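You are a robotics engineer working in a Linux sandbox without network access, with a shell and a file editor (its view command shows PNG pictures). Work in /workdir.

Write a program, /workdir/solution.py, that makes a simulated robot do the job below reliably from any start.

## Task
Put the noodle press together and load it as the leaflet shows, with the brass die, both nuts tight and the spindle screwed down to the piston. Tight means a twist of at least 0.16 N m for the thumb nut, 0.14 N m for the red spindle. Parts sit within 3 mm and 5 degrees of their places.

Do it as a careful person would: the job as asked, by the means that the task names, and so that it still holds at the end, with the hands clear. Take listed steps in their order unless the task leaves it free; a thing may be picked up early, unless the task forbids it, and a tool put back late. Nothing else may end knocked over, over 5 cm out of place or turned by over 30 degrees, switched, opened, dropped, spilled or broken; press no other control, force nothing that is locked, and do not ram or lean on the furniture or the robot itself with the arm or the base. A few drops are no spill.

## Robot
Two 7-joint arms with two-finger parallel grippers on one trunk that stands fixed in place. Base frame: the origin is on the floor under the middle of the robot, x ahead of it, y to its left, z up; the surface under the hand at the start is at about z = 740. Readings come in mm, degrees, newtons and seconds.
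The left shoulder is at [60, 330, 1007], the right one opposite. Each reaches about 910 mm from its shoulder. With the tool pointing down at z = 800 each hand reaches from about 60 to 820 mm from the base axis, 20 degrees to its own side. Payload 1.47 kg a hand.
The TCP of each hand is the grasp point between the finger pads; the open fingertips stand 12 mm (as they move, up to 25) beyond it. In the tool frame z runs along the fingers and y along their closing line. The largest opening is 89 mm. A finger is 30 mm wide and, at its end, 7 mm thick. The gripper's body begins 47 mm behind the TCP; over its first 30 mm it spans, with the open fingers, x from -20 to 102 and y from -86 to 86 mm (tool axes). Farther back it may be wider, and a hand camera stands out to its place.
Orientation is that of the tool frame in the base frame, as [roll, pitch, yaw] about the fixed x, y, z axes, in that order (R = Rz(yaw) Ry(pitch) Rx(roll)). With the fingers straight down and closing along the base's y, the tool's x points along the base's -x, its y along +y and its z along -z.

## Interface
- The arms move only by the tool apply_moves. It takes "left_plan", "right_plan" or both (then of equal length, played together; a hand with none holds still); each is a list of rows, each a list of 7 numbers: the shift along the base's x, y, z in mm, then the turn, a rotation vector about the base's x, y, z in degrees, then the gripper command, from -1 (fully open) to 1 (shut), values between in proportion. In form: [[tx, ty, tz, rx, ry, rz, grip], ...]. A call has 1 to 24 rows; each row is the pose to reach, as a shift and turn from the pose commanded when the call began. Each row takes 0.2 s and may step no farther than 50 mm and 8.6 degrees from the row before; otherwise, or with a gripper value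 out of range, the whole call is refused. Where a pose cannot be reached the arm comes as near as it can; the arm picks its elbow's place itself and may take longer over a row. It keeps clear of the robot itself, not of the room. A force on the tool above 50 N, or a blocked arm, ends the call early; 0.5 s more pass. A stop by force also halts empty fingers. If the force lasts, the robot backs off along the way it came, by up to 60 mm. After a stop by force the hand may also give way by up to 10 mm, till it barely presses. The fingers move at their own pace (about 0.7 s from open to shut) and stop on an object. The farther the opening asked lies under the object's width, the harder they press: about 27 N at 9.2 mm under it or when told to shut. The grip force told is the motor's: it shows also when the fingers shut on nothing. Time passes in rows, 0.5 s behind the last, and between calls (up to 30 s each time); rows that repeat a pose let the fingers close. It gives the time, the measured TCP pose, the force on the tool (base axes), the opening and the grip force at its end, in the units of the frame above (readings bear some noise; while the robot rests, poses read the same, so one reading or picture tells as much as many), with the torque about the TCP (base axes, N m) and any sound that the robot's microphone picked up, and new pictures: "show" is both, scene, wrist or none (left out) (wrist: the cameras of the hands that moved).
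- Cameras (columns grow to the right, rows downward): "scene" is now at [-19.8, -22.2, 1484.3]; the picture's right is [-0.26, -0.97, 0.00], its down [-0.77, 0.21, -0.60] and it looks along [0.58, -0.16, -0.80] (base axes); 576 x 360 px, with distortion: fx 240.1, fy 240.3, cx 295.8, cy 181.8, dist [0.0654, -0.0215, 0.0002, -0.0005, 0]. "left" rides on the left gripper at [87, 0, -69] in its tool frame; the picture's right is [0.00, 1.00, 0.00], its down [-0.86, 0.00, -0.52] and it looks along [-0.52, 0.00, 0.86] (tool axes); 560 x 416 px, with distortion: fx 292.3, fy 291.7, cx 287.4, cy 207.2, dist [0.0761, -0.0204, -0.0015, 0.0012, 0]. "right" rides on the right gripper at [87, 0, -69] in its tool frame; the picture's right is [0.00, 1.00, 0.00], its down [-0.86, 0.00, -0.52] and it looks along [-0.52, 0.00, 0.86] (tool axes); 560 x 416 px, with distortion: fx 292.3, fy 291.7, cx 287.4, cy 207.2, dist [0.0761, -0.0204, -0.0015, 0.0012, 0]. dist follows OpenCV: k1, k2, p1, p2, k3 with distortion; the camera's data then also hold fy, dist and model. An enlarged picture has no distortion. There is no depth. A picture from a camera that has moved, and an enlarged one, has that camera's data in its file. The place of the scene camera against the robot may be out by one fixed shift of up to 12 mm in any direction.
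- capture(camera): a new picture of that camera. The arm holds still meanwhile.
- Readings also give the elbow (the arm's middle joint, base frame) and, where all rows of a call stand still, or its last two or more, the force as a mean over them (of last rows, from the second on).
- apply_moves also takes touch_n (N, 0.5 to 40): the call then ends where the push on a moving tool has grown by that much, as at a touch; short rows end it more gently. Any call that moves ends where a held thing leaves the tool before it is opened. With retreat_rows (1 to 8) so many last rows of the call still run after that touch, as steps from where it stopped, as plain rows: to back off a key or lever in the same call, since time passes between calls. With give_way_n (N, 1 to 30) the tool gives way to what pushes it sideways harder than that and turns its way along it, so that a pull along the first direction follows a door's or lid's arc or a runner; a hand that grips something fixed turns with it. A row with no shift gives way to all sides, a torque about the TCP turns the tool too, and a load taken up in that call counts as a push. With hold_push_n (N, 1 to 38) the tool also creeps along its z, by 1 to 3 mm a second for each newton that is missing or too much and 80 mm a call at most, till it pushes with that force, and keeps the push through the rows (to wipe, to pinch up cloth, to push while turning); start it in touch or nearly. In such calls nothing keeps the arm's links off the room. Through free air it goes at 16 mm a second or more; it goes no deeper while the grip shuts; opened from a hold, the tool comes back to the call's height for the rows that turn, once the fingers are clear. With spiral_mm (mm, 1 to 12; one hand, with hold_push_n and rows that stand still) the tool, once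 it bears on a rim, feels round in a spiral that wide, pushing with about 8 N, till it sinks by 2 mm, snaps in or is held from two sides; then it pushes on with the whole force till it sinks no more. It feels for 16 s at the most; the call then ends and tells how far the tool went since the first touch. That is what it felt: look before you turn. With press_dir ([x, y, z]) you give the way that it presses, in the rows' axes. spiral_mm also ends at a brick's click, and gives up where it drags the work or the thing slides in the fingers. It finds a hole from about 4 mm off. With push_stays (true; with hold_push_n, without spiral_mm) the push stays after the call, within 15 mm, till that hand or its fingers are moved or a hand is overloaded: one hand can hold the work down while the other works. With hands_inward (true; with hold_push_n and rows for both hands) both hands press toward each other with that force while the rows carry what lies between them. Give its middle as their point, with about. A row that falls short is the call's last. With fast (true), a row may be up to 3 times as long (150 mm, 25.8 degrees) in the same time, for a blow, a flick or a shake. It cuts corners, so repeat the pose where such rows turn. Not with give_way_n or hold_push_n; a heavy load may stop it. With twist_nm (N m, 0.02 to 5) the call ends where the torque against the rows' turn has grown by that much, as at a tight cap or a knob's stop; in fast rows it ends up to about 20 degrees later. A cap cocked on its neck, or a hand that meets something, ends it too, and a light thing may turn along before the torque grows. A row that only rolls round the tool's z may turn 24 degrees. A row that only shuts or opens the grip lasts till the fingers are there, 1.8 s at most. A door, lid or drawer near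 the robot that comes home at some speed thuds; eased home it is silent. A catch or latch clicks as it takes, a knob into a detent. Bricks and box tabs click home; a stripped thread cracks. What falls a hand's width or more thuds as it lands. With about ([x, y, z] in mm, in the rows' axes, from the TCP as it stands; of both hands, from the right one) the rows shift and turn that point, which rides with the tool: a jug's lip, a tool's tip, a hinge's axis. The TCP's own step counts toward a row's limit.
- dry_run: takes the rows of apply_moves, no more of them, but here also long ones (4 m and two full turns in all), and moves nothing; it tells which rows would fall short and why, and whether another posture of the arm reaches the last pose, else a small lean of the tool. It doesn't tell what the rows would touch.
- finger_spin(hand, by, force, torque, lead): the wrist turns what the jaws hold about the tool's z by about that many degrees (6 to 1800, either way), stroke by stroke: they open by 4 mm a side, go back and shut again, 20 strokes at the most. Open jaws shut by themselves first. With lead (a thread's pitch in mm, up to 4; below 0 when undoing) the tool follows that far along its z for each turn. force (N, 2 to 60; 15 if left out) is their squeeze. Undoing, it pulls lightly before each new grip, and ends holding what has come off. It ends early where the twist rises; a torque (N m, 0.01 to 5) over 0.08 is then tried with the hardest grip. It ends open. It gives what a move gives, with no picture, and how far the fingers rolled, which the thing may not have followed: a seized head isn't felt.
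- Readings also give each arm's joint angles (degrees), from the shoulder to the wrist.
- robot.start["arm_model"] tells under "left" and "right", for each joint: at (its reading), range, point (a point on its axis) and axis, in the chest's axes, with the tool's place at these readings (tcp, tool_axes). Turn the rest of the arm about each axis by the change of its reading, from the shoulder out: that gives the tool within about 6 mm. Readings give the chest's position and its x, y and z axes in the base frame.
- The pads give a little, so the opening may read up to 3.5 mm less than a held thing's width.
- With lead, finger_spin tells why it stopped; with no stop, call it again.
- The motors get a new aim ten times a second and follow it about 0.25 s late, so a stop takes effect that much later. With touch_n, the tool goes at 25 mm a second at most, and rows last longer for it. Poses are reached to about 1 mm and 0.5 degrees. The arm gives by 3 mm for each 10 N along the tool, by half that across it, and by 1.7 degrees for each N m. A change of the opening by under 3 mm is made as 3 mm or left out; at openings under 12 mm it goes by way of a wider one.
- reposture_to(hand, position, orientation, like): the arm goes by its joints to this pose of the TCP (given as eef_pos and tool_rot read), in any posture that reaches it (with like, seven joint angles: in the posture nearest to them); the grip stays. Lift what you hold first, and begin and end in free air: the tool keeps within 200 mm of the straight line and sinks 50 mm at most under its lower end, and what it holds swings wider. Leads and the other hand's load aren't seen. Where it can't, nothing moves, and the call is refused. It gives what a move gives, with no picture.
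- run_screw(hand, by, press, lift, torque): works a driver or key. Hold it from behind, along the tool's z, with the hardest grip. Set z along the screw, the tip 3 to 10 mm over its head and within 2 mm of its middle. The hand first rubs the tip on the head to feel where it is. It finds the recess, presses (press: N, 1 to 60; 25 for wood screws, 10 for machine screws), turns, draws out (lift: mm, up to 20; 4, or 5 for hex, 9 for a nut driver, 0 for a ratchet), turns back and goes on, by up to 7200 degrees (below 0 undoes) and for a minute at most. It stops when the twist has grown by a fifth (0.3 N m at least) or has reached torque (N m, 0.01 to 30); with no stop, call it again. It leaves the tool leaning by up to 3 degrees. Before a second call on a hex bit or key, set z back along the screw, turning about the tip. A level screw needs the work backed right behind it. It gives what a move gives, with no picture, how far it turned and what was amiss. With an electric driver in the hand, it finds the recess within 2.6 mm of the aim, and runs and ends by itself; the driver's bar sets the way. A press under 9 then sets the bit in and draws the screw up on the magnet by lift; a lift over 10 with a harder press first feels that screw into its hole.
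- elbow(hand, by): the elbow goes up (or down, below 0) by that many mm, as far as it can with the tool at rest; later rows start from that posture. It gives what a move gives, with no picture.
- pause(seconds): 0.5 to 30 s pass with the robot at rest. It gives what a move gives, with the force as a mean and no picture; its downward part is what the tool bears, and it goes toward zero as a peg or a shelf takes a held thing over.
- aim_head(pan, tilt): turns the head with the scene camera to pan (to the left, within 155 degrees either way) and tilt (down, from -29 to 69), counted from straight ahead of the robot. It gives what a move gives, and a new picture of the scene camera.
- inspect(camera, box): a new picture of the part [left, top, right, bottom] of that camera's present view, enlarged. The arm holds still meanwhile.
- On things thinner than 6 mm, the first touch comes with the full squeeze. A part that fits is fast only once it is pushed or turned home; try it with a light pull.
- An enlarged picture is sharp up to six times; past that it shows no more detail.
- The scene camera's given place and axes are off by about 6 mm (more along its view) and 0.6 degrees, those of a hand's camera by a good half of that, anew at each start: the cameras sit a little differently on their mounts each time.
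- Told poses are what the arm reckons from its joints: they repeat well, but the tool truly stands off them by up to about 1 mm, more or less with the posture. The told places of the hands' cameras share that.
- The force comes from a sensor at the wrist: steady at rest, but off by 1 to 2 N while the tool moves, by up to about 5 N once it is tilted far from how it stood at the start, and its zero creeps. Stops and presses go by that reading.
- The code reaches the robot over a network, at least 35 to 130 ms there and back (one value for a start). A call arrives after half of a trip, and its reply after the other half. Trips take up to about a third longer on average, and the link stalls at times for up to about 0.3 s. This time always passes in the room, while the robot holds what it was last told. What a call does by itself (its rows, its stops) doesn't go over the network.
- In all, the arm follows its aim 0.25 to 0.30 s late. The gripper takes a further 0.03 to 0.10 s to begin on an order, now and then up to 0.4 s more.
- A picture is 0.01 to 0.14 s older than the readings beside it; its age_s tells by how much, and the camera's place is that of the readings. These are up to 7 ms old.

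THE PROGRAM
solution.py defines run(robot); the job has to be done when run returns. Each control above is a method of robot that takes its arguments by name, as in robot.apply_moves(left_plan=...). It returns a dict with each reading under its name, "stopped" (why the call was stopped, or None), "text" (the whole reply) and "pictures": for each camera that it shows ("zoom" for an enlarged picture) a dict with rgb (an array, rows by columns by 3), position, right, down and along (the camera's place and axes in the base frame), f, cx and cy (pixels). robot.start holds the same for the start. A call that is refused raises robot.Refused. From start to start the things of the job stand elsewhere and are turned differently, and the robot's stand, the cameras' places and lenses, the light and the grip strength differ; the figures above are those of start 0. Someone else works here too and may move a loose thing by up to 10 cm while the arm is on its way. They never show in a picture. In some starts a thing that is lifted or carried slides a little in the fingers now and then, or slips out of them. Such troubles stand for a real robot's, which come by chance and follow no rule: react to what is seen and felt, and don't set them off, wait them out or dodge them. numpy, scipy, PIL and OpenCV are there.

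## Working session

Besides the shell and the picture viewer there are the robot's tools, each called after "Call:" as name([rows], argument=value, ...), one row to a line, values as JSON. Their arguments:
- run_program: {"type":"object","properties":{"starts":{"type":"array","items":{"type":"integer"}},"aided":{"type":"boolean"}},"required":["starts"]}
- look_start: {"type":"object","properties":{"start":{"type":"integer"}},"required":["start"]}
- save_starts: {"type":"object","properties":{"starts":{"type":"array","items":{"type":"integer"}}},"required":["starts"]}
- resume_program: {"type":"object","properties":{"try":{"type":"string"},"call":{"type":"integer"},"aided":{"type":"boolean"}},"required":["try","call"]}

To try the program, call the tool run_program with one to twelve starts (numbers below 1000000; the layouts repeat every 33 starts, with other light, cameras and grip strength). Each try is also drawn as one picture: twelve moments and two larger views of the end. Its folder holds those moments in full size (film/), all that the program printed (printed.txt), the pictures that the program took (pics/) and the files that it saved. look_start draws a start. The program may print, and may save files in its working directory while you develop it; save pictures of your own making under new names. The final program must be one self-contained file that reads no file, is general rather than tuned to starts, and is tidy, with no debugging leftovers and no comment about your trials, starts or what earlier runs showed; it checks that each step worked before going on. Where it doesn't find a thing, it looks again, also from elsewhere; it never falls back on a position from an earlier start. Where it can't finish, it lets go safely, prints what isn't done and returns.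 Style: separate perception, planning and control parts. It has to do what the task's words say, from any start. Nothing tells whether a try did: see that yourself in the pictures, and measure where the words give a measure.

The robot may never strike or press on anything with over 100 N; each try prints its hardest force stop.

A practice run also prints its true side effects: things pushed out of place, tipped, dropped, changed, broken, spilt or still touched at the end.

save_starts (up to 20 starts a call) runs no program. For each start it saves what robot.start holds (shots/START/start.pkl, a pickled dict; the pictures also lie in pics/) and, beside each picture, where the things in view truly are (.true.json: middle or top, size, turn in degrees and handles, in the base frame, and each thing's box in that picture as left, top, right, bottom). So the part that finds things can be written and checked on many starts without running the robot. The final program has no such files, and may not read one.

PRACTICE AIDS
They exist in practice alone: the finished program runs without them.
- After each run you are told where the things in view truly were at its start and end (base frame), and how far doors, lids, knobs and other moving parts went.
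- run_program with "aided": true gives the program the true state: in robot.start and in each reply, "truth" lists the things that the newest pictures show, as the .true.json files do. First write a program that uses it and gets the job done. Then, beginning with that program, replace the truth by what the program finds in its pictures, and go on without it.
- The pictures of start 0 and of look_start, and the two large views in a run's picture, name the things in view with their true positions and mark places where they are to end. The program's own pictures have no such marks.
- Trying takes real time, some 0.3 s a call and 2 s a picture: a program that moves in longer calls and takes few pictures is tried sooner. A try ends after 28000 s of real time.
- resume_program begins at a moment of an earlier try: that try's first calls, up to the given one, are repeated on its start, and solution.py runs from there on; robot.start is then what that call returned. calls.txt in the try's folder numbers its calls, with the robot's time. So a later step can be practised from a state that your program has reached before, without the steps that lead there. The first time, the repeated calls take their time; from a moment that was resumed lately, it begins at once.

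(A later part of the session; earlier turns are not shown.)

```bash
cd /workdir && sed -n 301,600p src/3_planning.py
```

```text
    places = np.array(list(itertools.product(range(320, 800, 30), range(-520, 600, 30))), float)
    yaws = shape.yaws(tilt, 45 if tilt % 180 else 30)
    frames = np.array([shape.resting(tilt, yaw, place) for place in places for yaw in yaws])
    skin = carry(frames, shape.skin[::3])
    room = scene.gaps(skin, 35.0, skip)[:, 1:].min(1) + 35.0
    room[carry(inverse(scene.table.frame), skin)[..., 0].min(1) < 35 - TABLE_DEPTH / 2] = 0
    reach = np.max([np.linalg.norm(skin.mean(1) - point, axis=1) for point in (SHOULDERS.values() if near is None else [near])], axis=0)
    merits, spots = np.where(room > 14, room - reach / 4, -np.inf), []
    while len(spots) < count and np.isfinite(merits.max()):
        best = merits.argmax()
        spots.append(frames[best])
        apart = np.linalg.norm(skin - skin[best], axis=-1).max(1)
        merits[apart < 110] = -np.inf
    return spots


def as_it_hangs(side, load, opening, spot):
    """The frame in which a load comes to the table over a spot when the tool points straight down."""
    tool = tool_of(side, (*carry(spot, load.shape.middle)[:2], TABLE_Z + max(load.skin[:, 2].max(), fingertip(opening) + 4), 0, 0, 0))
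    return tool @ load.frame


Relay = collections.namedtuple("Relay", "cost take")


def plan_relay(scene, picks, puts):
    """How a thing is first taken to a spot on the table, from where a hand can put it, or at least take it better."""
    shape, relays, no_way_on = picks.shape, [], 60.0
    for tilt in {shape.tilts[0], min(shape.tilts, key=lambda tilt: abs(tilt - lean(picks.frames[0])))}:
        for count, spot in enumerate(free_spots(scene, shape, tilt, picks.skip, 14)):
            if count >= 5 and any(relay.cost < no_way_on for relay in relays):
                break
            there = Holds(puts.scene, shape, spot, Z * LIFT, picks.skip, slack=picks.slack)
            for take in best_carries([picks, there]):
                onward = min((way.cost for way in best_carries([there, puts])), default=no_way_on)
                relays.append(Relay(take.cost + onward, take))
    return min(relays, key=lambda relay: relay.cost, default=None)


Strokes = collections.namedtuple("Strokes", "cost side grip frame angle")


def plan_strokes(holds):
    """The hand, grip, first frame and angle of the strokes that turn a thing clockwise on its thread."""
    angles = np.arange(0, 181, 360 // len(holds.frames))

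    def stroke_costs(costs):
        worst = np.maximum.accumulate(np.stack([np.roll(costs, count, -1) for count in range(len(angles))], -1), -1)
        return worst[..., 1:] + 400 / angles[1:]
    queue = [(bound + grip.cost, side, number) for side in SIDES
             for number, (grip, bound) in enumerate(zip(holds.grips, stroke_costs(holds.bounds(side)).min((1, 2)))) if grip.family[0] == 0]
    best = Strokes(np.inf, *[None] * 4)
    for bound, side, number in sorted(queue)[:80]:
        if bound < best.cost:
            costs = stroke_costs(holds.exact(side, number)) + holds.grips[number].cost
            first, count = np.unravel_index(costs.argmin(), costs.shape)
            if costs.min() < best.cost:
                best = Strokes(costs.min(), side, holds.grips[number], holds.frames[first], angles[count + 1])
    if best.side is None:
        raise Trouble(f"no hand can turn the {holds.shape.name}")
    return best


def free_turn(scene, side, tool, centre, opening):
    """How far a hand can turn clockwise about an upright axis."""
    tools = np.array([turned_about(tool, centre, Z * -angle) for angle in range(10, 181, 10)])
    free = np.isfinite(Postures(side, tools).strain()) & (scene.hand_gap(side, tools, opening) > 2.0)
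    return 10.0 * np.cumprod(free).sum()


Handover = collections.namedtuple("Handover", "cost take put second meeting")


def plan_handover(scene, picks, puts):
    """How one hand takes a thing and passes it to the other, which can put it; second is that one's pose on the thing."""
    pairs = [(take, put) for side in SIDES for take in best_carries([picks], [side], 14)
             for put in best_carries([puts], [other_side(side)], 6)]
    best = None
    for take, put in sorted(pairs, key=lambda pair: pair[0].cost + pair[1].cost):
        if best and take.cost + put.cost + 1.0 > best.cost:
            break
        first, seconds = take.grip.frame, symmetries(picks.shape) @ put.grip.frame
        leaving = gripper_at(np.array([backed(first, way) for way in (0, 15, 35)]), roomy_opening(take.grip.width))
        coming = gripper_at(np.stack([backed(seconds, way) for way in (0, 15, 35, HOVER)], 1), roomy_opening(put.grip.width))
        gaps = np.minimum(gap_between(coming, gripper_at(first, take.grip.width)).min(1),
                          gap_between(gripper_at(seconds, put.grip.width), leaving))
        for number in np.argsort(-gaps)[:4]:
            if gaps[number] > 2.5:
                cost, meeting = plan_meeting(scene, picks.skip, take.side, first, seconds[number])
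                cost += take.cost + put.cost + 2 * crowding(gaps[number:number + 1])
                if cost < (best.cost if best else np.inf):
                    best = Handover(cost, take, put, seconds[number], meeting)
    return best


@functools.lru_cache(None)
def meeting_poses(side):
    """Poses in front of the robot in which a hand may take something from the other."""
    inward = -1 if side == "left" else 1
    return tool_of(side, list(itertools.product((360, 440, 520), range(-210, 211, 70), (900, 980, 1060),
                                                inward * np.arange(0, 76, 25), (-25, 0, 25), range(-120, 121, 30))))


def plan_meeting(scene, skip, giver, first, second):
    """The cost and the thing's frame where two hands with these poses on it can meet."""
    frames = meeting_poses(other_side(giver)) @ inverse(second)
    holders = ((giver, first), (other_side(giver), second))
    costs = (frames[:, 2, 3] - 900) / 100
    for side, grip in holders:
        live = np.isfinite(costs)
        costs[live] += np.maximum(*[Postures(side, backed(frames[live] @ grip, way)).strain() for way in (0, HOVER)])
    for number in np.argsort(costs)[:min(150, np.isfinite(costs).sum())]:
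        tools = [np.array([backed(frames[number] @ grip, way) for way in (0, HOVER)]) for _, grip in holders]
        arms = [arm_balls(side, each, 60) for (side, _), each in zip(holders, tools)]
        if (min(scene.gaps(*arm, skip).min() for arm in arms) >= scene.ROOMY
                and gap_between(*[Postures(side, each).balls() for (side, _), each in zip(holders, tools)]).min() > 40):
            return costs[number], frames[number]
    return np.inf, None


def plan_fetch(scene, picks, puts):
    """The best way to get a thing into a hand that can put it: a Carry, a Relay, a Handover, or None."""
    if not best_carries([picks]):
        return None
    plans = [(way.cost, way) for way in best_carries([picks, puts])]
    for planner, good_enough, extra in ((plan_relay, 18, 2), (plan_handover, 32, 10)):
        if all(cost > good_enough for cost, _ in plans):
            plans += [(plan.cost + extra, plan) for plan in [planner(scene, picks, puts)] if plan]
    trace("plans", picks.shape.name, [(type(p).__name__, round(c, 1), getattr(p, "take", p).side, getattr(p, "take", p).grip.family) for c, p in plans])
    return min(plans, key=lambda pair: pair[0], default=(None, None))[1]


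Drag = collections.namedtuple("Drag", "cost take shift")


def plan_touch(scene, side, thing, shift):
    """The best way to set the corner of the shut fingertips on a thing's top and to move them by a shift."""
    points = [np.append((thing.centre + way * unit(shift))[:2], thing.skin[:, 2].max()) for way in (0, 30)]
    point, tools = points[int(thing.distance(points[0]) > 9)], []
    for azimuth, pitch in itertools.product(range(0, 360, 10), (-55, -45, -35, -25, 25, 35, 45, 55)):
        axes = rotation(Z * azimuth) @ rotation(Y * (180 + pitch))
        tools.append(pose(point, axes) @ pose((15 * np.sign(axes[2, 0]), 0, -fingertip(0))))
    tools = np.array(tools)
    ways = np.stack([shifted(tools, part) for part in np.linspace(0, shift, 6)] + [backed(tools, HOVER), shifted(tools, shift + Z * LIFT)], 1)
    costs = Postures(side, ways).strain(0.5).max(1) + crowding(scene.gaps(*arm_balls(side, ways, roomy_opening(0)), [thing]).min(1) - 3)
    return Carry(costs.min(), side, Grip(inverse(thing.frame) @ tools[costs.argmin()], 0.0, 0.0, None), [thing.frame])


def plan_drag(scene, thing):
    """How a flat thing that no hand can take is drawn over the table, best of all to where a hand can."""
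    drags = []
    for side, heading, way in itertools.product(SIDES, (0, -25, 25, -50, 50), (40, 80, 120, 160, 200)):
        shift = way * rotation(Z * heading) @ unit((SHOULDERS[side] - thing.centre) * (1, 1, 0))
        room = scene.gaps(thing.skin + np.linspace(0, shift, 12)[:, None], 0.0, [thing])[:, 1:].min(1)
        if thing.skin[:, 2].max() < TABLE_Z + 32 and room.min() > min(room[0] - 1, 10) and scene.on_table(thing.skin + shift, 20):
            take = plan_touch(scene, side, thing, shift)
            if np.isfinite(take.cost):
                picks = best_carries([Holds(scene, thing.shape, shifted(thing.frame, shift), Z * LIFT, [thing])])
                distance = min(length(thing.centre + shift - shoulder) for shoulder in SHOULDERS.values())
                drags.append(Drag(take.cost + (picks[0].cost + way / 100 if picks else distance / 10), take, shift))
    trace("drags", [(d.take.side, np.round(d.shift), round(d.cost, 1)) for d in sorted(drags, key=lambda drag: drag.cost)[:4]])
    return min(drags, key=lambda drag: drag.cost, default=None)


def viewpoints(scene, side, target, distances):
    """Free tool poses from which a hand's camera looks at a point, and their costs."""
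    tools, costs = [], []
    for distance, slant, azimuth, roll in itertools.product(distances, (15, 32, 50), range(0, 360, 30), range(0, 360, 30)):
        axes = rotation(Z * azimuth) @ rotation(Y * (180 - slant)) @ rotation(Z * roll)
        tools.append(pose(target - distance * axes[:, 2], axes) @ inverse(CAMERA_AT))
        costs.append(2 * math.log(distance / distances[0]) + (angle_between(tools[-1][:3, 2], -Z) / 35) ** 2)
    tools = np.array(tools)
    costs = costs + Postures(side, tools).strain()
    live = np.flatnonzero(costs < 6)
    live = live[(scene.hand_gap(side, shifted(tools[live], Z * -25), FULL_OPENING) >= scene.ROOMY) & (tools[live, 2, 3] > TABLE_Z + 130)]
    return tools[live], costs[live]


def varied(tools, costs, count):
    """Some cheap poses that are turned far against each other."""
    chosen = [costs.argmin()]
    while len(chosen) < count:
        apart = 3 - np.einsum("aij,bij->ab", tools[:, :3, :3], tools[chosen, :3, :3])
        chosen.append((4 * np.sqrt(np.maximum(apart.min(1), 0)) - costs).argmax())
    return tools[chosen]


# --- routes ----------------------------------------------------------------------------------

def stance_of(side, tool):
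    """A tool pose as place, tilt against the arm's direction, and roll of the wrist; mixing stances never overwinds it."""
    axis = rotation(Z * -bearing(tool[:3, 3] - SHOULDERS[side])) @ tool[:3, 2]
    return np.concatenate([tool[:3, 3], swing(-Z, axis)[:2], Postures(side, tool).joints[6:]])


def tool_of(side, stance):
    """The tool pose of a stance, or of each in an array."""
    stance = np.asarray(stance, float)
    outward = stance[..., :3] - SHOULDERS[side]
    tool = np.tile(np.eye(4), stance.shape[:-1] + (1, 1))
    tool[..., :3, 3] = stance[..., :3]
    tool[..., :3, :3] = (Rotation.from_rotvec(Z * np.arctan2(outward[..., 1:2], outward[..., :1]))
                         * Rotation.from_rotvec(stance[..., 3:] * (1, 1, 0), degrees=True)).as_matrix() @ rotation(X * 180)
    roll = stance[..., 5:] - Postures(side, tool).joints[..., 6:]
    tool[..., :3, :3] = tool[..., :3, :3] @ Rotation.from_rotvec(Z * roll, degrees=True).as_matrix()
    return tool


def poses_along(side, route, step, turn_step, eased=False):
    """Tool poses along a route of stances, without its start; eased ones lie closer together at each corner."""
    stances = []
    for start, end in zip(route, route[1:]):
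        shares = np.linspace(0, 1, 40)
        axes = tool_of(side, start + np.outer(shares, end - start))[:, :3, :3]
        turns = np.linalg.norm(rotation_vector(axes[1:] @ np.swapaxes(axes[:-1], 1, 2)), axis=1)
        run = np.append(0, np.maximum(turns / turn_step, length(end[:3] - start[:3]) * shares[1] / step).cumsum())
        if run[-1] > 0.01:
            speeds = np.ones(math.ceil(run[-1]) + 2 * eased)
            if eased:
                speeds = np.minimum(np.minimum(speeds.cumsum(), speeds.cumsum()[::-1]) / 2.5, 1.0)
            stances += list(start + np.outer(np.interp(speeds.cumsum() / speeds.sum(), run / run[-1], shares), end - start))
    return tool_of(side, stances or route[-1:])


def within_reach(side, stance):
    """A stance drawn towards the shoulder until the arm reaches it."""
    inward = np.append(unit((SHOULDERS[side] - stance[:3]) * (1, 1, 0)), (0, 0, 0))
    return stance + inward * 1.3 * max(Postures(side, tool_of(side, stance)).reach - 630, 0)


def plain_routes(side, first, last, lowest):
    """Routes of stances that rise, cross and sink, some by way of the robot's side; the shortest first."""
    routes = [[first, last]] if length(first[:3] - last[:3]) < 60 or min(first[2], last[2]) > lowest else []
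    middle, upright = (first + last) / 2, np.array([1, 1, 1, 0.6, 0.3, 1])
    inward = np.append(unit((SHOULDERS[side] - middle[:3]) * (1, 1, 0)), (0, 0, 0))
    for height in np.arange(max(lowest, min(first[2], last[2])), 1200, 30):
        a, b, via = (within_reach(side, np.concatenate([stance[:2], [height], stance[3:]])) if stance[2] < height else stance
                     for stance in (first, last, middle))
        routes += [[first, a, b, last], [first, a, a * upright, b * upright, b, last]]
        for way in (110, 220):
            routes += [[first, a, via + way * inward, b, last], [first, a, a + way * inward, b + way * inward, b, last],
                       [first, a, a * upright + way * inward, b * upright + way * inward, b, last]]

    def effort(route):
        steps = np.diff(np.array(route)[:, :3], axis=0)
        return np.linalg.norm(steps, axis=1).sum() + np.abs(steps[:, 2]).sum() / 2
    return sorted(routes, key=effort)


def winding_route(first, last, lowest, is_free):
    """Grows free legs from either end towards random stances until they meet; gives None if they don't."""
    scale, random = np.array([1, 1, 1, 3, 3, 1.5]), np.random.default_rng(0)
    low, high = np.minimum(first, last) - (250, 200, 0, 25, 25, 50), np.maximum(first, last) + (40, 200, 250, 25, 25, 50)
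    low[2] = max(low[2], lowest)
    trees = [[first]], [[last]]

    def nearest(tree, stance):
        return min(tree, key=lambda branch: length((branch[-1] - stance) * scale))
    for count in range(500):
        aim = random.uniform(low, high)
        branch = nearest(trees[count % 2], aim)
        end = branch[-1] + (aim - branch[-1]) * min(1.0, 100 / length((aim - branch[-1]) * scale))
        if is_free([branch[-1], end]):
            trees[count % 2].append(branch + [end])
            rest = nearest(trees[1 - count % 2], end)
            if is_free([end, rest[-1]]):
                route = (branch + [end] + rest[::-1])[::-1 if count % 2 else 1]
                for index in range(len(route) - 2, 0, -1):
                    if is_free([route[index - 1], route[index + 1]]):
                        del route[index]
                return route
    return None


def plan_route(scene, side, start, end, opening, load=None, other_arm=None):
    """Stances through which a hand goes from one tool pose to another in free air, as low and direct as it can."""
    first, last = stance_of(side, start), stance_of(side, end)
    at_ends = scene.hand_gap(side, np.array([start, end]), opening, load, other_arm)
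    lowest = TABLE_Z + (115.0 if load is None else 82.0 + max(load.skin[:, 2].max(), 25.0))

    def is_free(route, margin=9.0):
        tools = poses_along(side, route, 14, 6)
        ways = [np.linalg.norm(tools[:, :3, 3] - stance[:3], axis=1) for stance in (first, last)]
        needed = np.minimum(margin, np.minimum(*[gap - 1.5 + 0.1 * way for gap, way in zip(at_ends, ways)]))
        postures = Postures(side, np.concatenate([[tool_of(side, route[0])], tools]))
        return (np.isfinite(postures.strain(1.0)[1:][ways[0] > 40]).all() and np.abs(np.diff(postures.joints, axis=0)).max() < 25
                and (scene.hand_gap(side, tools, opening, load, other_arm) > needed).all())
    for margin, route in itertools.product((22.0, 9.0), plain_routes(side, first, last, lowest)):
        if is_free(route, margin):
            return route
    route = winding_route(first, last, lowest, is_free)
    trace("winding", route and np.round(route))
    if route is None:
        raise Trouble(f"there is no free way for the {side} hand")
    return route
```

```bash
cd /workdir && cat src/2_perception.py
```

```text
# ======================================================================================
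# Perception
# ======================================================================================

class View:
    """A picture without distortion, and the pose of its camera (x right, y down, z along the view)."""

    def __init__(self, rgb, camera, f, cx, cy):
        self.rgb, self.camera, self.f, self.centre = rgb, camera, f, np.array([cx, cy], float)
        self.tones = np.log(rgb.astype(np.float32) + 6.0)
        self._slopes = self._hues = None

    @classmethod
    def of(cls, picture):
        axes = Rotation.from_matrix(np.stack([picture[k] for k in ("right", "down", "along")], 1)).as_matrix()
        return cls(np.asarray(picture["rgb"]), pose(picture["position"], axes), picture["f"], picture["cx"], picture["cy"])

    @classmethod
    def joined(cls, tiles):
        """One view from enlarged tiles that were taken from the same place."""
        f = tiles[0].f
        corners = np.array([[-t.centre * f / t.f, (t.rgb.shape[1::-1] - t.centre) * f / t.f] for t in tiles])
        centre, size = -corners[:, 0].min(0), np.ceil(corners[:, 1].max(0) - corners[:, 0].min(0)).astype(int)
        total, weight = np.zeros((size[1], size[0], 3), np.float32), np.zeros((size[1], size[0]), np.float32)
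        for tile in tiles:
            scale = f / tile.f
            affine = np.hstack([np.eye(2) * scale, (centre - tile.centre * scale)[:, None]])
            inside = np.pad(np.ones(np.subtract(tile.rgb.shape[:2], 2), np.uint8), 1)
            share = cv2.warpAffine(np.minimum(cv2.distanceTransform(inside, cv2.DIST_L1, 3), 8), affine, tuple(size)) + 1e-6
            total += share[..., None] * cv2.warpAffine(tile.rgb, affine, tuple(size), borderMode=cv2.BORDER_REPLICATE)
            weight += share
        return cls((total / weight[..., None]).astype(np.uint8), tiles[0].camera, f, *centre)

    @property
    def eye(self):
        return self.camera[:3, 3]

    def pixels(self, seen):
        """Pixels of points given in the camera's frame."""
        return self.centre + self.f * seen[..., :2] / np.maximum(seen[..., 2:], 1.0)

    def project(self, points):
        return self.pixels(carry(inverse(self.camera), points))

    def holds(self, pixels, border=3.0):
        return ((pixels > border) & (pixels < np.subtract(self.rgb.shape[1::-1], border + 1))).all(-1)

    def on_plane(self, pixels, height):
        rays = np.concatenate([(pixels - self.centre) / self.f, np.ones(pixels.shape[:-1] + (1,))], -1) @ self.camera[:3, :3].T
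        return self.eye + rays * (height - self.eye[2]) / np.minimum(rays[..., 2:], -1e-3)

    def slopes(self):
        """Gradients of the tones along columns and rows, and the size that counts as a clear edge."""
        if self._slopes is None:
            smooth = cv2.GaussianBlur(self.tones, (0, 0), 1.0)
            du, dv = (cv2.Sobel(smooth, cv2.CV_32F, *order, ksize=3, scale=0.125) for order in ((1, 0), (0, 1)))
            grain = np.median(np.sqrt((du[::3, ::3] ** 2 + dv[::3, ::3] ** 2).sum(-1)))
            self._slopes = du, dv, 0.015 + 1.5 * grain
        return self._slopes

    def edge_field(self, blur):
        """The directions of the edges as doubled angles, spread over some pixels; a clear edge has a size near 1."""
        du, dv, clear = self.slopes()
        uu, vv, uv = ((a * b).sum(-1) for a, b in ((du, du), (dv, dv), (du, dv)))
        edges = cv2.GaussianBlur(np.dstack([uu - vv, 2 * uv]) / (uu + vv + (1.3 * clear) ** 2)[..., None], (0, 0), blur)
        edges *= 0.8 * math.hypot(blur, 1.0)
        return (edges / np.maximum(np.linalg.norm(edges, axis=-1, keepdims=True), 1.0)).astype(np.float32)

    def hues(self):
        """Redness, blueness and brightness against those of the table's wood, which cancels the light's colour."""
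        if self._hues is None:
            red, green, blue = cv2.split(cv2.GaussianBlur(self.tones, (0, 0), 1.0))
            hues = np.dstack([red - green, blue - green, (red + green + blue) / 3])
            some = hues[::4, ::4].reshape(-1, 3)
            wood = some[(np.abs(some[:, 0] - 0.42) < 0.2) & (np.abs(some[:, 1] + 0.5) < 0.22)]
            self._hues = hues - (np.median(wood, axis=0) if len(wood) > 50 else np.float32((0.42, -0.5, 4.3)))
        return self._hues


def sample(image, pixels):
    flat = pixels.reshape(len(pixels), -1, 2).astype(np.float32)
    values = cv2.remap(image, flat[..., 0], flat[..., 1], cv2.INTER_LINEAR, borderMode=cv2.BORDER_REPLICATE)
    return values.reshape(pixels.shape[:-1] + image.shape[2:])


def doubled(along):
    """What View.edge_field holds on edges that run in these directions."""
    return np.stack([along[..., 1] ** 2 - along[..., 0] ** 2, -2 * along[..., 0] * along[..., 1]], -1)


def thinned(contour, count):
    """So many points of a contour, each standing for the same weight."""
    run = np.cumsum(contour[:, 6])
    return contour[np.searchsorted(run, (np.arange(count) + 0.5) * run[-1] / count)]


# --- fitting a model to the edges of pictures ----------------------------------------------

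class EdgeSearch:
    """The edges of a picture that lie across the visible contour of a shape, within a reach in mm."""

    def __init__(self, view, shape, seen_pose, reach, hidden_by=None):
        self.view = view
        eye = inverse(seen_pose)[:3, 3]
        contour = shape.contour(eye)
        contour = contour[view.holds(view.pixels(carry(seen_pose, contour[:, :3])))]
        in_base = view.camera @ seen_pose

        def distance(points):
            own = shape.distance(points)
            return own if hidden_by is None else np.minimum(own, hidden_by(carry(in_base, points)) - 0.2)
        contour = contour[in_sight(contour[:, :3], eye, distance)] if len(contour) else contour
        self.points, self.weights = contour[:, :3], contour[:, 6]
        if len(contour):
            self._measure(contour, seen_pose, reach)

    def _measure(self, contour, seen_pose, reach):
        view, seen = self.view, carry(seen_pose, self.points)
        self.start = view.pixels(seen)
        along = unit(view.pixels(carry(seen_pose, self.points + 0.1 * contour[:, 3:6])) - self.start)
        self.across = along[:, ::-1] * (1, -1)
        self.pixel = seen[:, 2] / view.f
        half = int(np.clip(reach / np.median(self.pixel), 7, 90))
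        steps = np.arange(-half, half + 1.0)
        grid = (self.start[:, None, None] + steps[None, :, None, None] * self.across[:, None, None]
                + np.array([-2.0, 0.0, 2.0])[None, None, :, None] * along[:, None, None])
        du, dv, clear = view.slopes()
        du, dv = sample(du, grid).mean(2), sample(dv, grid).mean(2)
        cross, lengthwise = (np.linalg.norm(du * d[:, None, :1] + dv * d[:, None, 1:], axis=-1) for d in (self.across, along))
        before, here, after = cross[:, :-2], cross[:, 1:-1], cross[:, 2:]
        aligned = here ** 2 / (here ** 2 + 2 * lengthwise[:, 1:-1] ** 2 + 1e-12)
        strength = ((here >= before) & (here > after)) * aligned * here ** 2 / (here ** 2 + clear ** 2)
        fraction = np.clip(0.5 * (before - after) / np.minimum(before - 2 * here + after, -1e-9), -0.5, 0.5)
        strongest = np.argsort(-strength, axis=1)[:, :12]
        self.strength = np.take_along_axis(strength, strongest, 1)
        self.offsets = np.take_along_axis((steps[1:-1] + fraction) * self.pixel[:, None], strongest, 1)

    def displacement(self, seen_pose):
        """How far each contour point has gone across its edge, in mm."""
        return ((self.view.pixels(carry(seen_pose, self.points)) - self.start) * self.across).sum(1) * self.pixel


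class Evidence:
    """The edges near the contours of some shapes, and how those contours move with the numbers that are sought."""

    def __init__(self, sightings, poses_of, numbers, spread, reach):
        self.origin, self.spread = numbers, spread
        searches = [EdgeSearch(view, shape, seen, reach, hidden_by) for (view, shape, hidden_by), seen in zip(sightings, poses_of(numbers))]
        self.enough = sum(len(search.points) for search in searches) >= 12
        if self.enough:
            self.slope = np.stack([np.concatenate([search.displacement(seen) for search, seen in zip(searches, poses_of(numbers + nudge))
                                                   if len(search.points)]) for nudge in 0.05 * np.eye(len(numbers))], 1) / 0.05
            self.strength, self.offsets, self.pixel, self.weights = (
                np.concatenate([getattr(search, name) for search in searches if len(search.points)]).astype(np.float32)
                for name in ("strength", "offsets", "pixel", "weights"))

    def _matches(self, trials, width):
        ways = self.offsets - ((trials - self.origin) @ self.slope.T).astype(np.float32)[..., None]
        squares = np.minimum((ways / np.maximum(np.float32(width), 0.7 * self.pixel)[:, None]) ** 2, 50)
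        return ways, self.strength * np.exp(-0.5 * squares)

    def settle(self, trials, widths):
        """Lets rows of numbers slide to where the contours lie on edges, looking less and less far."""
        for width in np.repeat(widths, 4):
            ways, matches = self._matches(trials, width)
            total = matches.sum(-1) + 1e-9
            weighted = self.slope.T * (self.weights * total / (total + 0.3))[:, None] / (4 * max(width, 0.4) ** 2)
            pull = weighted @ ((matches * ways).sum(-1) / total)[..., None] - (trials / self.spread ** 2)[..., None]
            trials = trials + np.linalg.solve(weighted @ self.slope + np.diag(self.spread ** -2), pull)[..., 0]
        return trials

    def support(self, trials, width=0.45):
        """The share of the contours that lies on edges."""
        return self._matches(trials, width)[1].max(-1) @ self.weights / self.weights.sum()


def fit_edges(sightings, poses_of, spread, reach=7.0, fine=0.3, starts=60):
    """Finds the numbers for which the models lie on the edges seen, and the share of their contours that then does.

    sightings: (view, shape, distance function of what may hide it); poses_of(numbers): each shape's pose in its
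    camera's frame; spread: how far from zero each number is expected; reach: how far a contour may be off, in mm.
    """
    spread = np.asarray(spread, float)
    zero = np.zeros(len(spread))
    rough = Evidence(sightings, poses_of, zero, spread, reach)
    if not rough.enough:
        return zero, 0.0

    def doubt(numbers):
        return 0.004 * ((numbers / spread) ** 2).sum(-1)
    trials = np.random.default_rng(0).normal(size=(starts, len(spread))) * spread * np.linspace(0, 1.4, starts)[:, None]
    trials[::3] = rough.settle(trials[::3], (reach / 3, reach / 5))
    trials = rough.settle(trials, (reach / 8, reach / 14))
    merits, results = rough.support(trials, max(reach / 14, 0.45)) - doubt(trials), [(zero, 0.0)]
    least = merits.max() - 0.08
    while merits.max() > least and len(results) < 4:
        numbers = trials[merits.argmax()]
        merits[np.abs((trials - numbers) @ rough.slope.T).mean(1) < reach / 14] = -1
        for widths in np.geomspace(max(reach / 8, fine), fine, 4).reshape(2, 2):
            near = Evidence(sightings, poses_of, numbers, spread, 3 * widths[0])
            numbers = near.settle(numbers[None], widths)[0] if near.enough else numbers
        results.append((numbers, float(near.support(numbers)) if near.enough else 0.0))
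    return max(results, key=lambda result: result[1] - doubt(result[0]))


def fit_thing(views, thing, spread, hidden_by=None, axes=None, riders=(), **effort):
    """Refines a thing's pose; spread: expected shifts along and turns about the given axes (the base's by default).

    riders: things that sit on it and move with it.
    """
    axes = np.eye(3) if axes is None else axes
    spread = np.asarray(spread, float)
    free, centre = np.flatnonzero(spread), thing.centre
    pairs = list(itertools.product(views, [thing, *riders]))

    def motion_of(numbers):
        change = np.zeros(6)
        change[free] = numbers
        return shifted(turned_about(np.eye(4), centre, axes @ change[3:]), axes @ change[:3])

    def poses_of(numbers):
        motion = motion_of(numbers)
        return [inverse(view.camera) @ motion @ each.frame for view, each in pairs]
    numbers, support = fit_edges([(view, each.shape, hidden_by and hidden_by(each)) for view, each in pairs],
                                 poses_of, spread[free], **effort)
    return Thing(thing.shape, motion_of(numbers) @ thing.frame, support)


def best_fit(views, shape, frames, *arguments, **effort):
    """The best of the fits that start from some frames; the lobes of the spindle's knob are tried in several turns."""
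    rolls = (0, 15, 30, 45) if shape is SPINDLE else (0,)
    return max((fit_thing(views, Thing(shape, frame @ turn(Z * roll)), *arguments, **effort) for frame in frames for roll in rolls),
               key=lambda thing: thing.score)


def slid_guesses(view, held, tool, count):
    """The likeliest frames of a thing that may have slid far between the pads and swung about their closing line."""
    shape, axes = held.shape, tool[:3, :3]
    field = view.edge_field(1.4 * view.f / length(held.centre - view.eye))
    shifts = np.array([(x, 0, z) for x in np.arange(-30, 31, 2.5) for z in np.arange(-15, 56, 2.5)]) @ axes.T
    guesses = []
    for angle in range(-90, 91, 6):
        frame = turned_about(held.frame, carry(tool, Z * 12.0), axes[:, 1] * angle)
        eye = carry(inverse(shifted(frame, 15 * axes[:, 2])), view.eye)
        contour = thinned(shape.contour(eye), 150)
        contour = contour[in_sight(contour[:, :3], eye, shape.distance)]
        pixels, ahead = (view.project(carry(frame, contour[:, :3] + way * contour[:, 3:6]) + shifts[:, None]) for way in (0, 0.5))
        scores = (dot(sample(field, pixels), doubled(unit(ahead - pixels))) * view.holds(pixels)).mean(1)
        guesses.append((scores.max(), shifted(frame, shifts[scores.argmax()])))
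    return [frame for _, frame in sorted(guesses, key=lambda guess: -guess[0])[:count]]


def fit_held(view, held, tool, hidden_by):
    """Refines the pose of a thing between the pads; it stays near the one known unless another fits clearly better."""
    spread = (2.5, 1.5, 3, 4, 5, 4) if held.shape is SPINDLE else (2.5, 0.8, 3, 1.2, 4, 1.2)
    near, far = (best_fit([view], held.shape, frames, spread, hidden_by, tool[:3, :3], reach=9.0)
                 for frames in ([held.frame], slid_guesses(view, held, tool, 2)))
    return far if far.score > near.score + 0.1 else near


def calibrate(views, guesses, stand_spread, error_spread, hiders=None):
    """The error of a camera's told pose, and the stand's pose, from views of the stand and guesses of its frame."""
    def error_of(numbers):
        return pose(numbers[3:6], rotation(numbers[6:]))

    def from_guess(guess):
        def frame_of(numbers):
            return shifted(guess @ turn(Z * numbers[2]), (numbers[0], numbers[1], 0))
        numbers, support = fit_edges([(view, STAND, hidden_by) for view, hidden_by in zip(views, hiders or [None] * len(views))],
                                     lambda n: [inverse(view.camera @ error_of(n)) @ frame_of(n) for view in views],
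                                     (*stand_spread, *error_spread), 16.0, 0.25, 120)
        return error_of(numbers), Thing(STAND, frame_of(numbers), support)
    return max(map(from_guess, guesses), key=lambda result: result[1].score)


def hider(things, fingers=None):
    """For any thing, the distance function of all else that may stand before it."""
    def before(target):
        solids = [thing.distance for thing in things if thing is not target and thing.shape is not DISH
                  and length((thing.centre - target.centre)[:2]) < thing.shape.radius + target.shape.radius + 90]
        solids += [fingers] if fingers else []
        return (lambda points: np.min([solid(points) for solid in solids], axis=0)) if solids else None
    return before


# --- searching the table ---------------------------------------------------------------------

# Middle and spread of each colour's hues.
COLOURS = {
    "teak": ((0.0, 0.0, 0.0), (0.09, 0.12, 0.7)),
    "grey": ((-0.35, 0.36, 0.07), (0.08, 0.10, 0.35)),
    "cream": ((-0.32, 0.31, 0.75), (0.09, 0.12, 0.40)),
    "paper": ((-0.32, 0.33, 0.9), (0.09, 0.12, 0.35)),
    "wood": ((0.08, -0.11, 0.15), (0.07, 0.09, 0.35)),
    "pine": ((-0.16, 0.02, 0.5), (0.07, 0.12, 0.40)),
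    "brass": ((-0.03, -0.62, -0.2), (0.16, 0.28, 0.60)),
    "steel": ((-0.28, 0.30, 0.2), (0.11, 0.14, 0.55)),
    "black": ((-0.34, 0.42, -0.55), (0.11, 0.13, 0.30)),
    "red": ((0.82, 0.18, -0.55), (0.28, 0.22, 0.70)),
}


def likeness(hues, colour):
    middle, spread = np.float32(COLOURS[colour])
    return np.exp(-0.5 * (((hues - middle) / spread) ** 2).sum(-1))


def colour_match(view, thing):
    """How well the faces of a thing that are in sight show its colour, from 0 to 1."""
    spots = thing.shape.seen_from(carry(inverse(thing.frame), view.eye) - thing.shape.middle)[1]
    pixels = view.project(carry(thing.frame, spots))
    pixels = pixels[view.holds(pixels)]
    return float(likeness(sample(view.hues(), pixels), thing.shape.colour).mean()) if len(pixels) else 0.0


class Scan:
    """Slides a shape over a rectangle of the table and scores its contour and colour at each place and turn."""

    PATCH = 240.0

    def __init__(self, view, shape, low, high):
        self.view, self.shape = view, shape
        self.cell = cell = float(np.clip(shape.radius / 22, 2.0, 10.0))
        span = np.subtract(high, low)
        self.patches = np.ceil(span / self.PATCH).astype(int)
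        self.side = np.ceil(span / self.patches / cell).astype(int)
        self.margin = int(shape.radius / cell) + 3
        self.origin = np.subtract(low, self.margin * cell)
        pixel = length(np.append(np.add(low, high) / 2, TABLE_Z) - view.eye) / view.f
        blur = max(0.6 * cell / pixel, 0.5)
        self.field = np.dstack([view.edge_field(blur), cv2.GaussianBlur(likeness(view.hues(), shape.colour), (0, 0), blur)])
        self.levels = {}

    def _level(self, level):
        """Edge directions (as doubled angles) and colour on a level plane, cut into all windows of a patch's size."""
        if level not in self.levels:
            view, cell = self.view, self.cell
            plane = np.array([[cell, 0, self.origin[0]], [0, cell, self.origin[1]], [0, 0, TABLE_Z + level * cell], [0, 0, 1]])
            lens = np.array([[view.f, 0, view.centre[0]], [0, view.f, view.centre[1]], [0, 0, 1]])
            size = self.patches * self.side + 2 * self.margin
            flat = cv2.warpPerspective(self.field, lens @ inverse(view.camera)[:3] @ plane, tuple(size),
                                       flags=cv2.INTER_LINEAR | cv2.WARP_INVERSE_MAP)
            self.levels[level] = sliding_window_view(np.ascontiguousarray(flat.transpose(2, 1, 0)), tuple(self.side), (1, 2))
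        return self.levels[level]

    def _scores(self, frame, corner, centre):
        """The scores over the patch at a corner cell, for the shape at a frame over the patch's centre."""
        contour, spots = self.shape.seen_from(carry(inverse(frame), self.view.eye) - self.shape.middle)
        contour = thinned(contour, 48)
        points = carry(frame, np.vstack([contour[:, :3], spots]))
        along = unit(self.view.project(carry(frame, contour[:, :3] + contour[:, 3:6])) - self.view.project(points[:48]))
        weights = np.zeros((len(points), 3), np.float32)
        weights[:48, :2] = doubled(along) / 48
        weights[48:, 2] = 0.6 / max(len(spots), 1)
        levels = np.round((points[:, 2] - TABLE_Z) / self.cell).astype(int)
        flat = self.view.on_plane(self.view.project(points), (TABLE_Z + levels * self.cell)[:, None])
        cells = np.clip(np.round((flat[:, :2] - centre) / self.cell).astype(int), -self.margin, self.margin) + corner
        scores = np.zeros(self.side, np.float32)
        for level in np.unique(levels):
            mine = levels == level
            scores += np.tensordot(weights[mine].T, self._level(level)[:, cells[mine, 0], cells[mine, 1]], 2)
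        return scores

    def candidates(self, tilt, count, yaws=None, floor=TABLE_Z):
        """The best places and turns for the shape resting at a tilt."""
        shape = self.shape
        yaws = shape.yaws(tilt, math.degrees(1.7 * self.cell / shape.radius)) if yaws is None else yaws
        turns = list(itertools.product(yaws, (0, 20, 40) if shape is SPINDLE and tilt % 180 else (0,)))
        best = np.zeros(self.patches * self.side, np.float32)
        best_turn = np.zeros(best.shape, int)
        for index in itertools.product(*map(range, self.patches)):
            first = np.multiply(index, self.side)
            area = tuple(slice(a, a + n) for a, n in zip(first, self.side))
            centre = self.origin + (first + self.margin + self.side / 2) * self.cell
            if carry(inverse(self.view.camera), np.append(centre, TABLE_Z))[2] > 20:
                scores = np.array([self._scores(shape.resting(tilt, yaw, centre, roll, floor), first + self.margin, centre)
                                   for yaw, roll in turns])
                best[area], best_turn[area] = scores.max(0), scores.argmax(0)
        found = []
        for _ in range(count):
            cell = np.array(np.unravel_index(best.argmax(), best.shape))
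            place, (yaw, roll) = self.origin + (cell + self.margin) * self.cell, turns[best_turn[tuple(cell)]]
            found.append(Thing(shape, shape.resting(tilt, yaw, place, roll, floor), float(best.max())))
            cv2.circle(best, tuple(map(int, cell[::-1])), int(0.6 * shape.radius / self.cell), 0, -1)
        return found


def refine(view, guess, others, fingers=None, slack=0.7):
    """Fits a thing that rests on the table or leans on the board; slack is the doubt in the table's height."""
    shape, hidden_by = guess.shape, hider(others, fingers)
    if shape is SPINDLE:
        return best_fit([view], shape, [guess.frame], (4, 4, slack + 0.5, 1.5, 1.5, 4), hidden_by)
    yaw = 4.0 if shape.period or 10 < lean(guess.frame) < 170 else 0.0
    flat = fit_thing([view], guess, (4, 4, slack, 0, 0, yaw), hidden_by)
    if shape is DOUGH or any(other.shape is BOARD and other.distance(guess.skin).min() < 3 for other in others):
        leaning = fit_thing([view], guess, (4, 4, 3, 6, 6, yaw), hidden_by)
        return leaning if leaning.score > flat.score + 0.05 else flat
    return flat


def least_outline(view, thing, hidden_by):
    """The share of a thing's contour that lies on edges, in the direction for which that share is least."""
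    edges = EdgeSearch(view, thing.shape, inverse(view.camera) @ thing.frame, 2.0, hidden_by(thing))
    if len(edges.points) < 12:
        return 0.0
    matches = (edges.strength * np.exp(-0.5 * (edges.offsets / np.maximum(0.5, 0.7 * edges.pixel)[:, None]) ** 2)).max(1)
    weights = edges.weights * (circle(1.0, count=24) @ edges.across.T) ** 4
    return float((weights @ matches / (weights.sum(1) + 1.0)).min())


class Sighting(Thing):
    """A thing that a search has found; rank orders rivals, and trust is low where it may be a chance likeness."""

    SURE, LIKELY, FAINT = 0.56, 0.46, 0.3

    def __init__(self, view, guess, others, fingers, slack):
        fitted = refine(view, guess, others, fingers, slack)
        super().__init__(fitted.shape, fitted.frame, fitted.score)
        self.colour = colour_match(view, self)
        self.rank = guess.score + self.score + 0.12 * (abs(lean(guess.frame) - self.shape.tilts[0]) < 1)
        self.trust = (self.score + least_outline(view, self, hider(others, fingers))) / 2
        self.mistaken = self.shape is DIE and colour_match(view, Thing(STEEL_DIE, self.frame)) > 0.2 + 2 * self.colour

    def fits_into(self, scene):
        """Whether there is room for it; a trusted one may have nudged its neighbours or overhang the table."""
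        return (scene.on_table(self.centre[None]) and (self.trust >= self.SURE or scene.on_table(self.skin, -12.0))
                and not clashes(self, scene.things, 14.0 if self.trust >= self.LIKELY else 3.0))


def clashes(thing, others, overlap=3.0):
    """Whether a thing would take up the room of another."""
    return any(min(other.distance(thing.skin).min(), thing.distance(other.skin).min()) < -overlap
               or length(other.centre - thing.centre) < 15
               for other in others if BOARD not in (other.shape, thing.shape) or other.shape is thing.shape)


def around(point, reach):
    return np.subtract(point[:2], reach), np.add(point[:2], reach)


def search(view, shape, area, scene, tilts=None, count=3, fingers=None, slack=0.7, least=0.33, floor=TABLE_Z):
    """The things of a shape that a picture shows in a rectangle of the table, the likeliest first."""
    scan = Scan(view, shape, *area)
    guesses = [guess for tilt in tilts or shape.tilts[:1] for guess in scan.candidates(tilt, count, floor=floor) if guess.score > 0.45
               and all(in_sight(guess.centre[None], view.eye, screen.distance)[0] for screen in scene.of(LEAFLET))]
    sightings = [Sighting(view, guess, scene.things, fingers, slack) for guess in guesses]
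    return sorted((each for each in sightings if each.score > least and not each.mistaken and each.fits_into(scene)),
                  key=lambda each: -each.rank - each.trust)


def find_room(view):
    """The table with its walls and the leaflet, in a wide picture of the head camera."""
    table = Scan(view, TABLE, (450, -480), (920, 240)).candidates(0, 1, np.arange(-27, 27.1, 1.5))[0]
    table = fit_thing([view], table, (15, 15, 4, 0, 0, 2), reach=30.0, fine=4.0)
    leaflets = Scan(view, LEAFLET, (520, -400), (1000, 800)).candidates(0, 3, np.arange(-40, 40.1, 3))
    leaflets = [each for each in leaflets if each.score > 0.85 and carry(inverse(table.frame), each.centre)[1] < 740]
    return table, [fit_thing([view], each, (15, 15, 4, 0, 0, 3), reach=30.0, fine=4.0) for each in leaflets[:1]]


ON_TABLE = [STAND, DISH, CRADLE, DIE, STEEL_DIE, BARREL, DOUGH, PISTON, BAR, NUT, NUT, SPINDLE, REST, BOARD]
WORK_AREA = (220.0, -700.0), (960.0, 720.0)


def find_missing(view, scene):
    """The things on the table that the scene doesn't hold yet; of two that claim one place, the surer gets it."""
    missing = collections.Counter(ON_TABLE) - collections.Counter(thing.shape for thing in scene.things)
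    claims = [thing for shape, count in missing.items()
              for thing in search(view, shape, WORK_AREA, scene, count=count + 2, slack=1)]
    found = []
    for thing in sorted(claims, key=lambda thing: -thing.rank):
        if missing[thing.shape] and thing.rank + thing.colour > 1.7 and thing.colour > 0.15 and not clashes(thing, found):
            missing[thing.shape] -= 1
            found.append(thing)
            trace("   found", thing.shape.name, thing.centre, round(lean(thing.frame)), thing.score, thing.rank, thing.colour)
    return found


DECKS = {STAND: 28.0, CRADLE: 16.0}  # the heights of broad tops on which a fallen part may stay


def search_about(view, thing, scene, fingers, slack=0.7):
    """The likeliest sighting of a thing about where it is thought to rest, however it may lie; None if there is none."""
    floor = TABLE_Z if thing.lies_on_table else thing.skin[:, 2].min()
    found = search(view, thing.shape, around(thing.centre, 22), scene, thing.shape.tilts, 1, fingers, slack, floor=floor)
    return found[0] if found else None


def suspects(view, shape, area, scene, fingers):
    """Sightings in a rectangle, on the table or on what stands there, that deserve a closer look."""
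    found = search(view, shape, area, scene, shape.tilts, 3, fingers, 1.0, 0.25)
    for deck in scene.things:
        low, high = np.maximum(deck.skin.min(0)[:2], area[0]), np.minimum(deck.skin.max(0)[:2], area[1])
        if deck.shape in DECKS and (high - low).min() > 20:
            floor = deck.frame[2, 3] + DECKS[deck.shape]
            found += [each for each in search(view, shape, (low, high), scene, shape.tilts, 2, fingers, 1.0, floor=floor)
                      if deck.distance(np.append(each.centre[:2], floor)) < 4]
    distinct = []
    for each in sorted(found, key=lambda each: -each.rank - each.trust):
        if all(length(other.centre - each.centre) > 20 for other in distinct):
            distinct.append(each)
    return distinct


def spot(view, shape, area, scene, enlarge, fingers):
    """The most trusted sighting of a shape in a rectangle, or None; enlarge takes a closer picture of some points."""
    best = None
    for suspect in suspects(view, shape, area, scene, fingers)[:3]:
        if best is None or best.trust < Sighting.SURE:
            close = enlarge(suspect.skin, 25)
            seen = search_about(close, suspect, scene, fingers, 1.5)
            trace("   suspect", suspect.centre, suspect.trust, suspect.rank, seen and (round(lean(seen.frame)), round(seen.trust, 2), round(seen.rank, 2), round(seen.colour, 2)))
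            show(close, [seen] if seen else [], "suspect")
            best = most_trusted(best, seen)
    return best


def most_trusted(*sightings):
    return max(filter(None, sightings), key=lambda each: each.trust, default=None)
```

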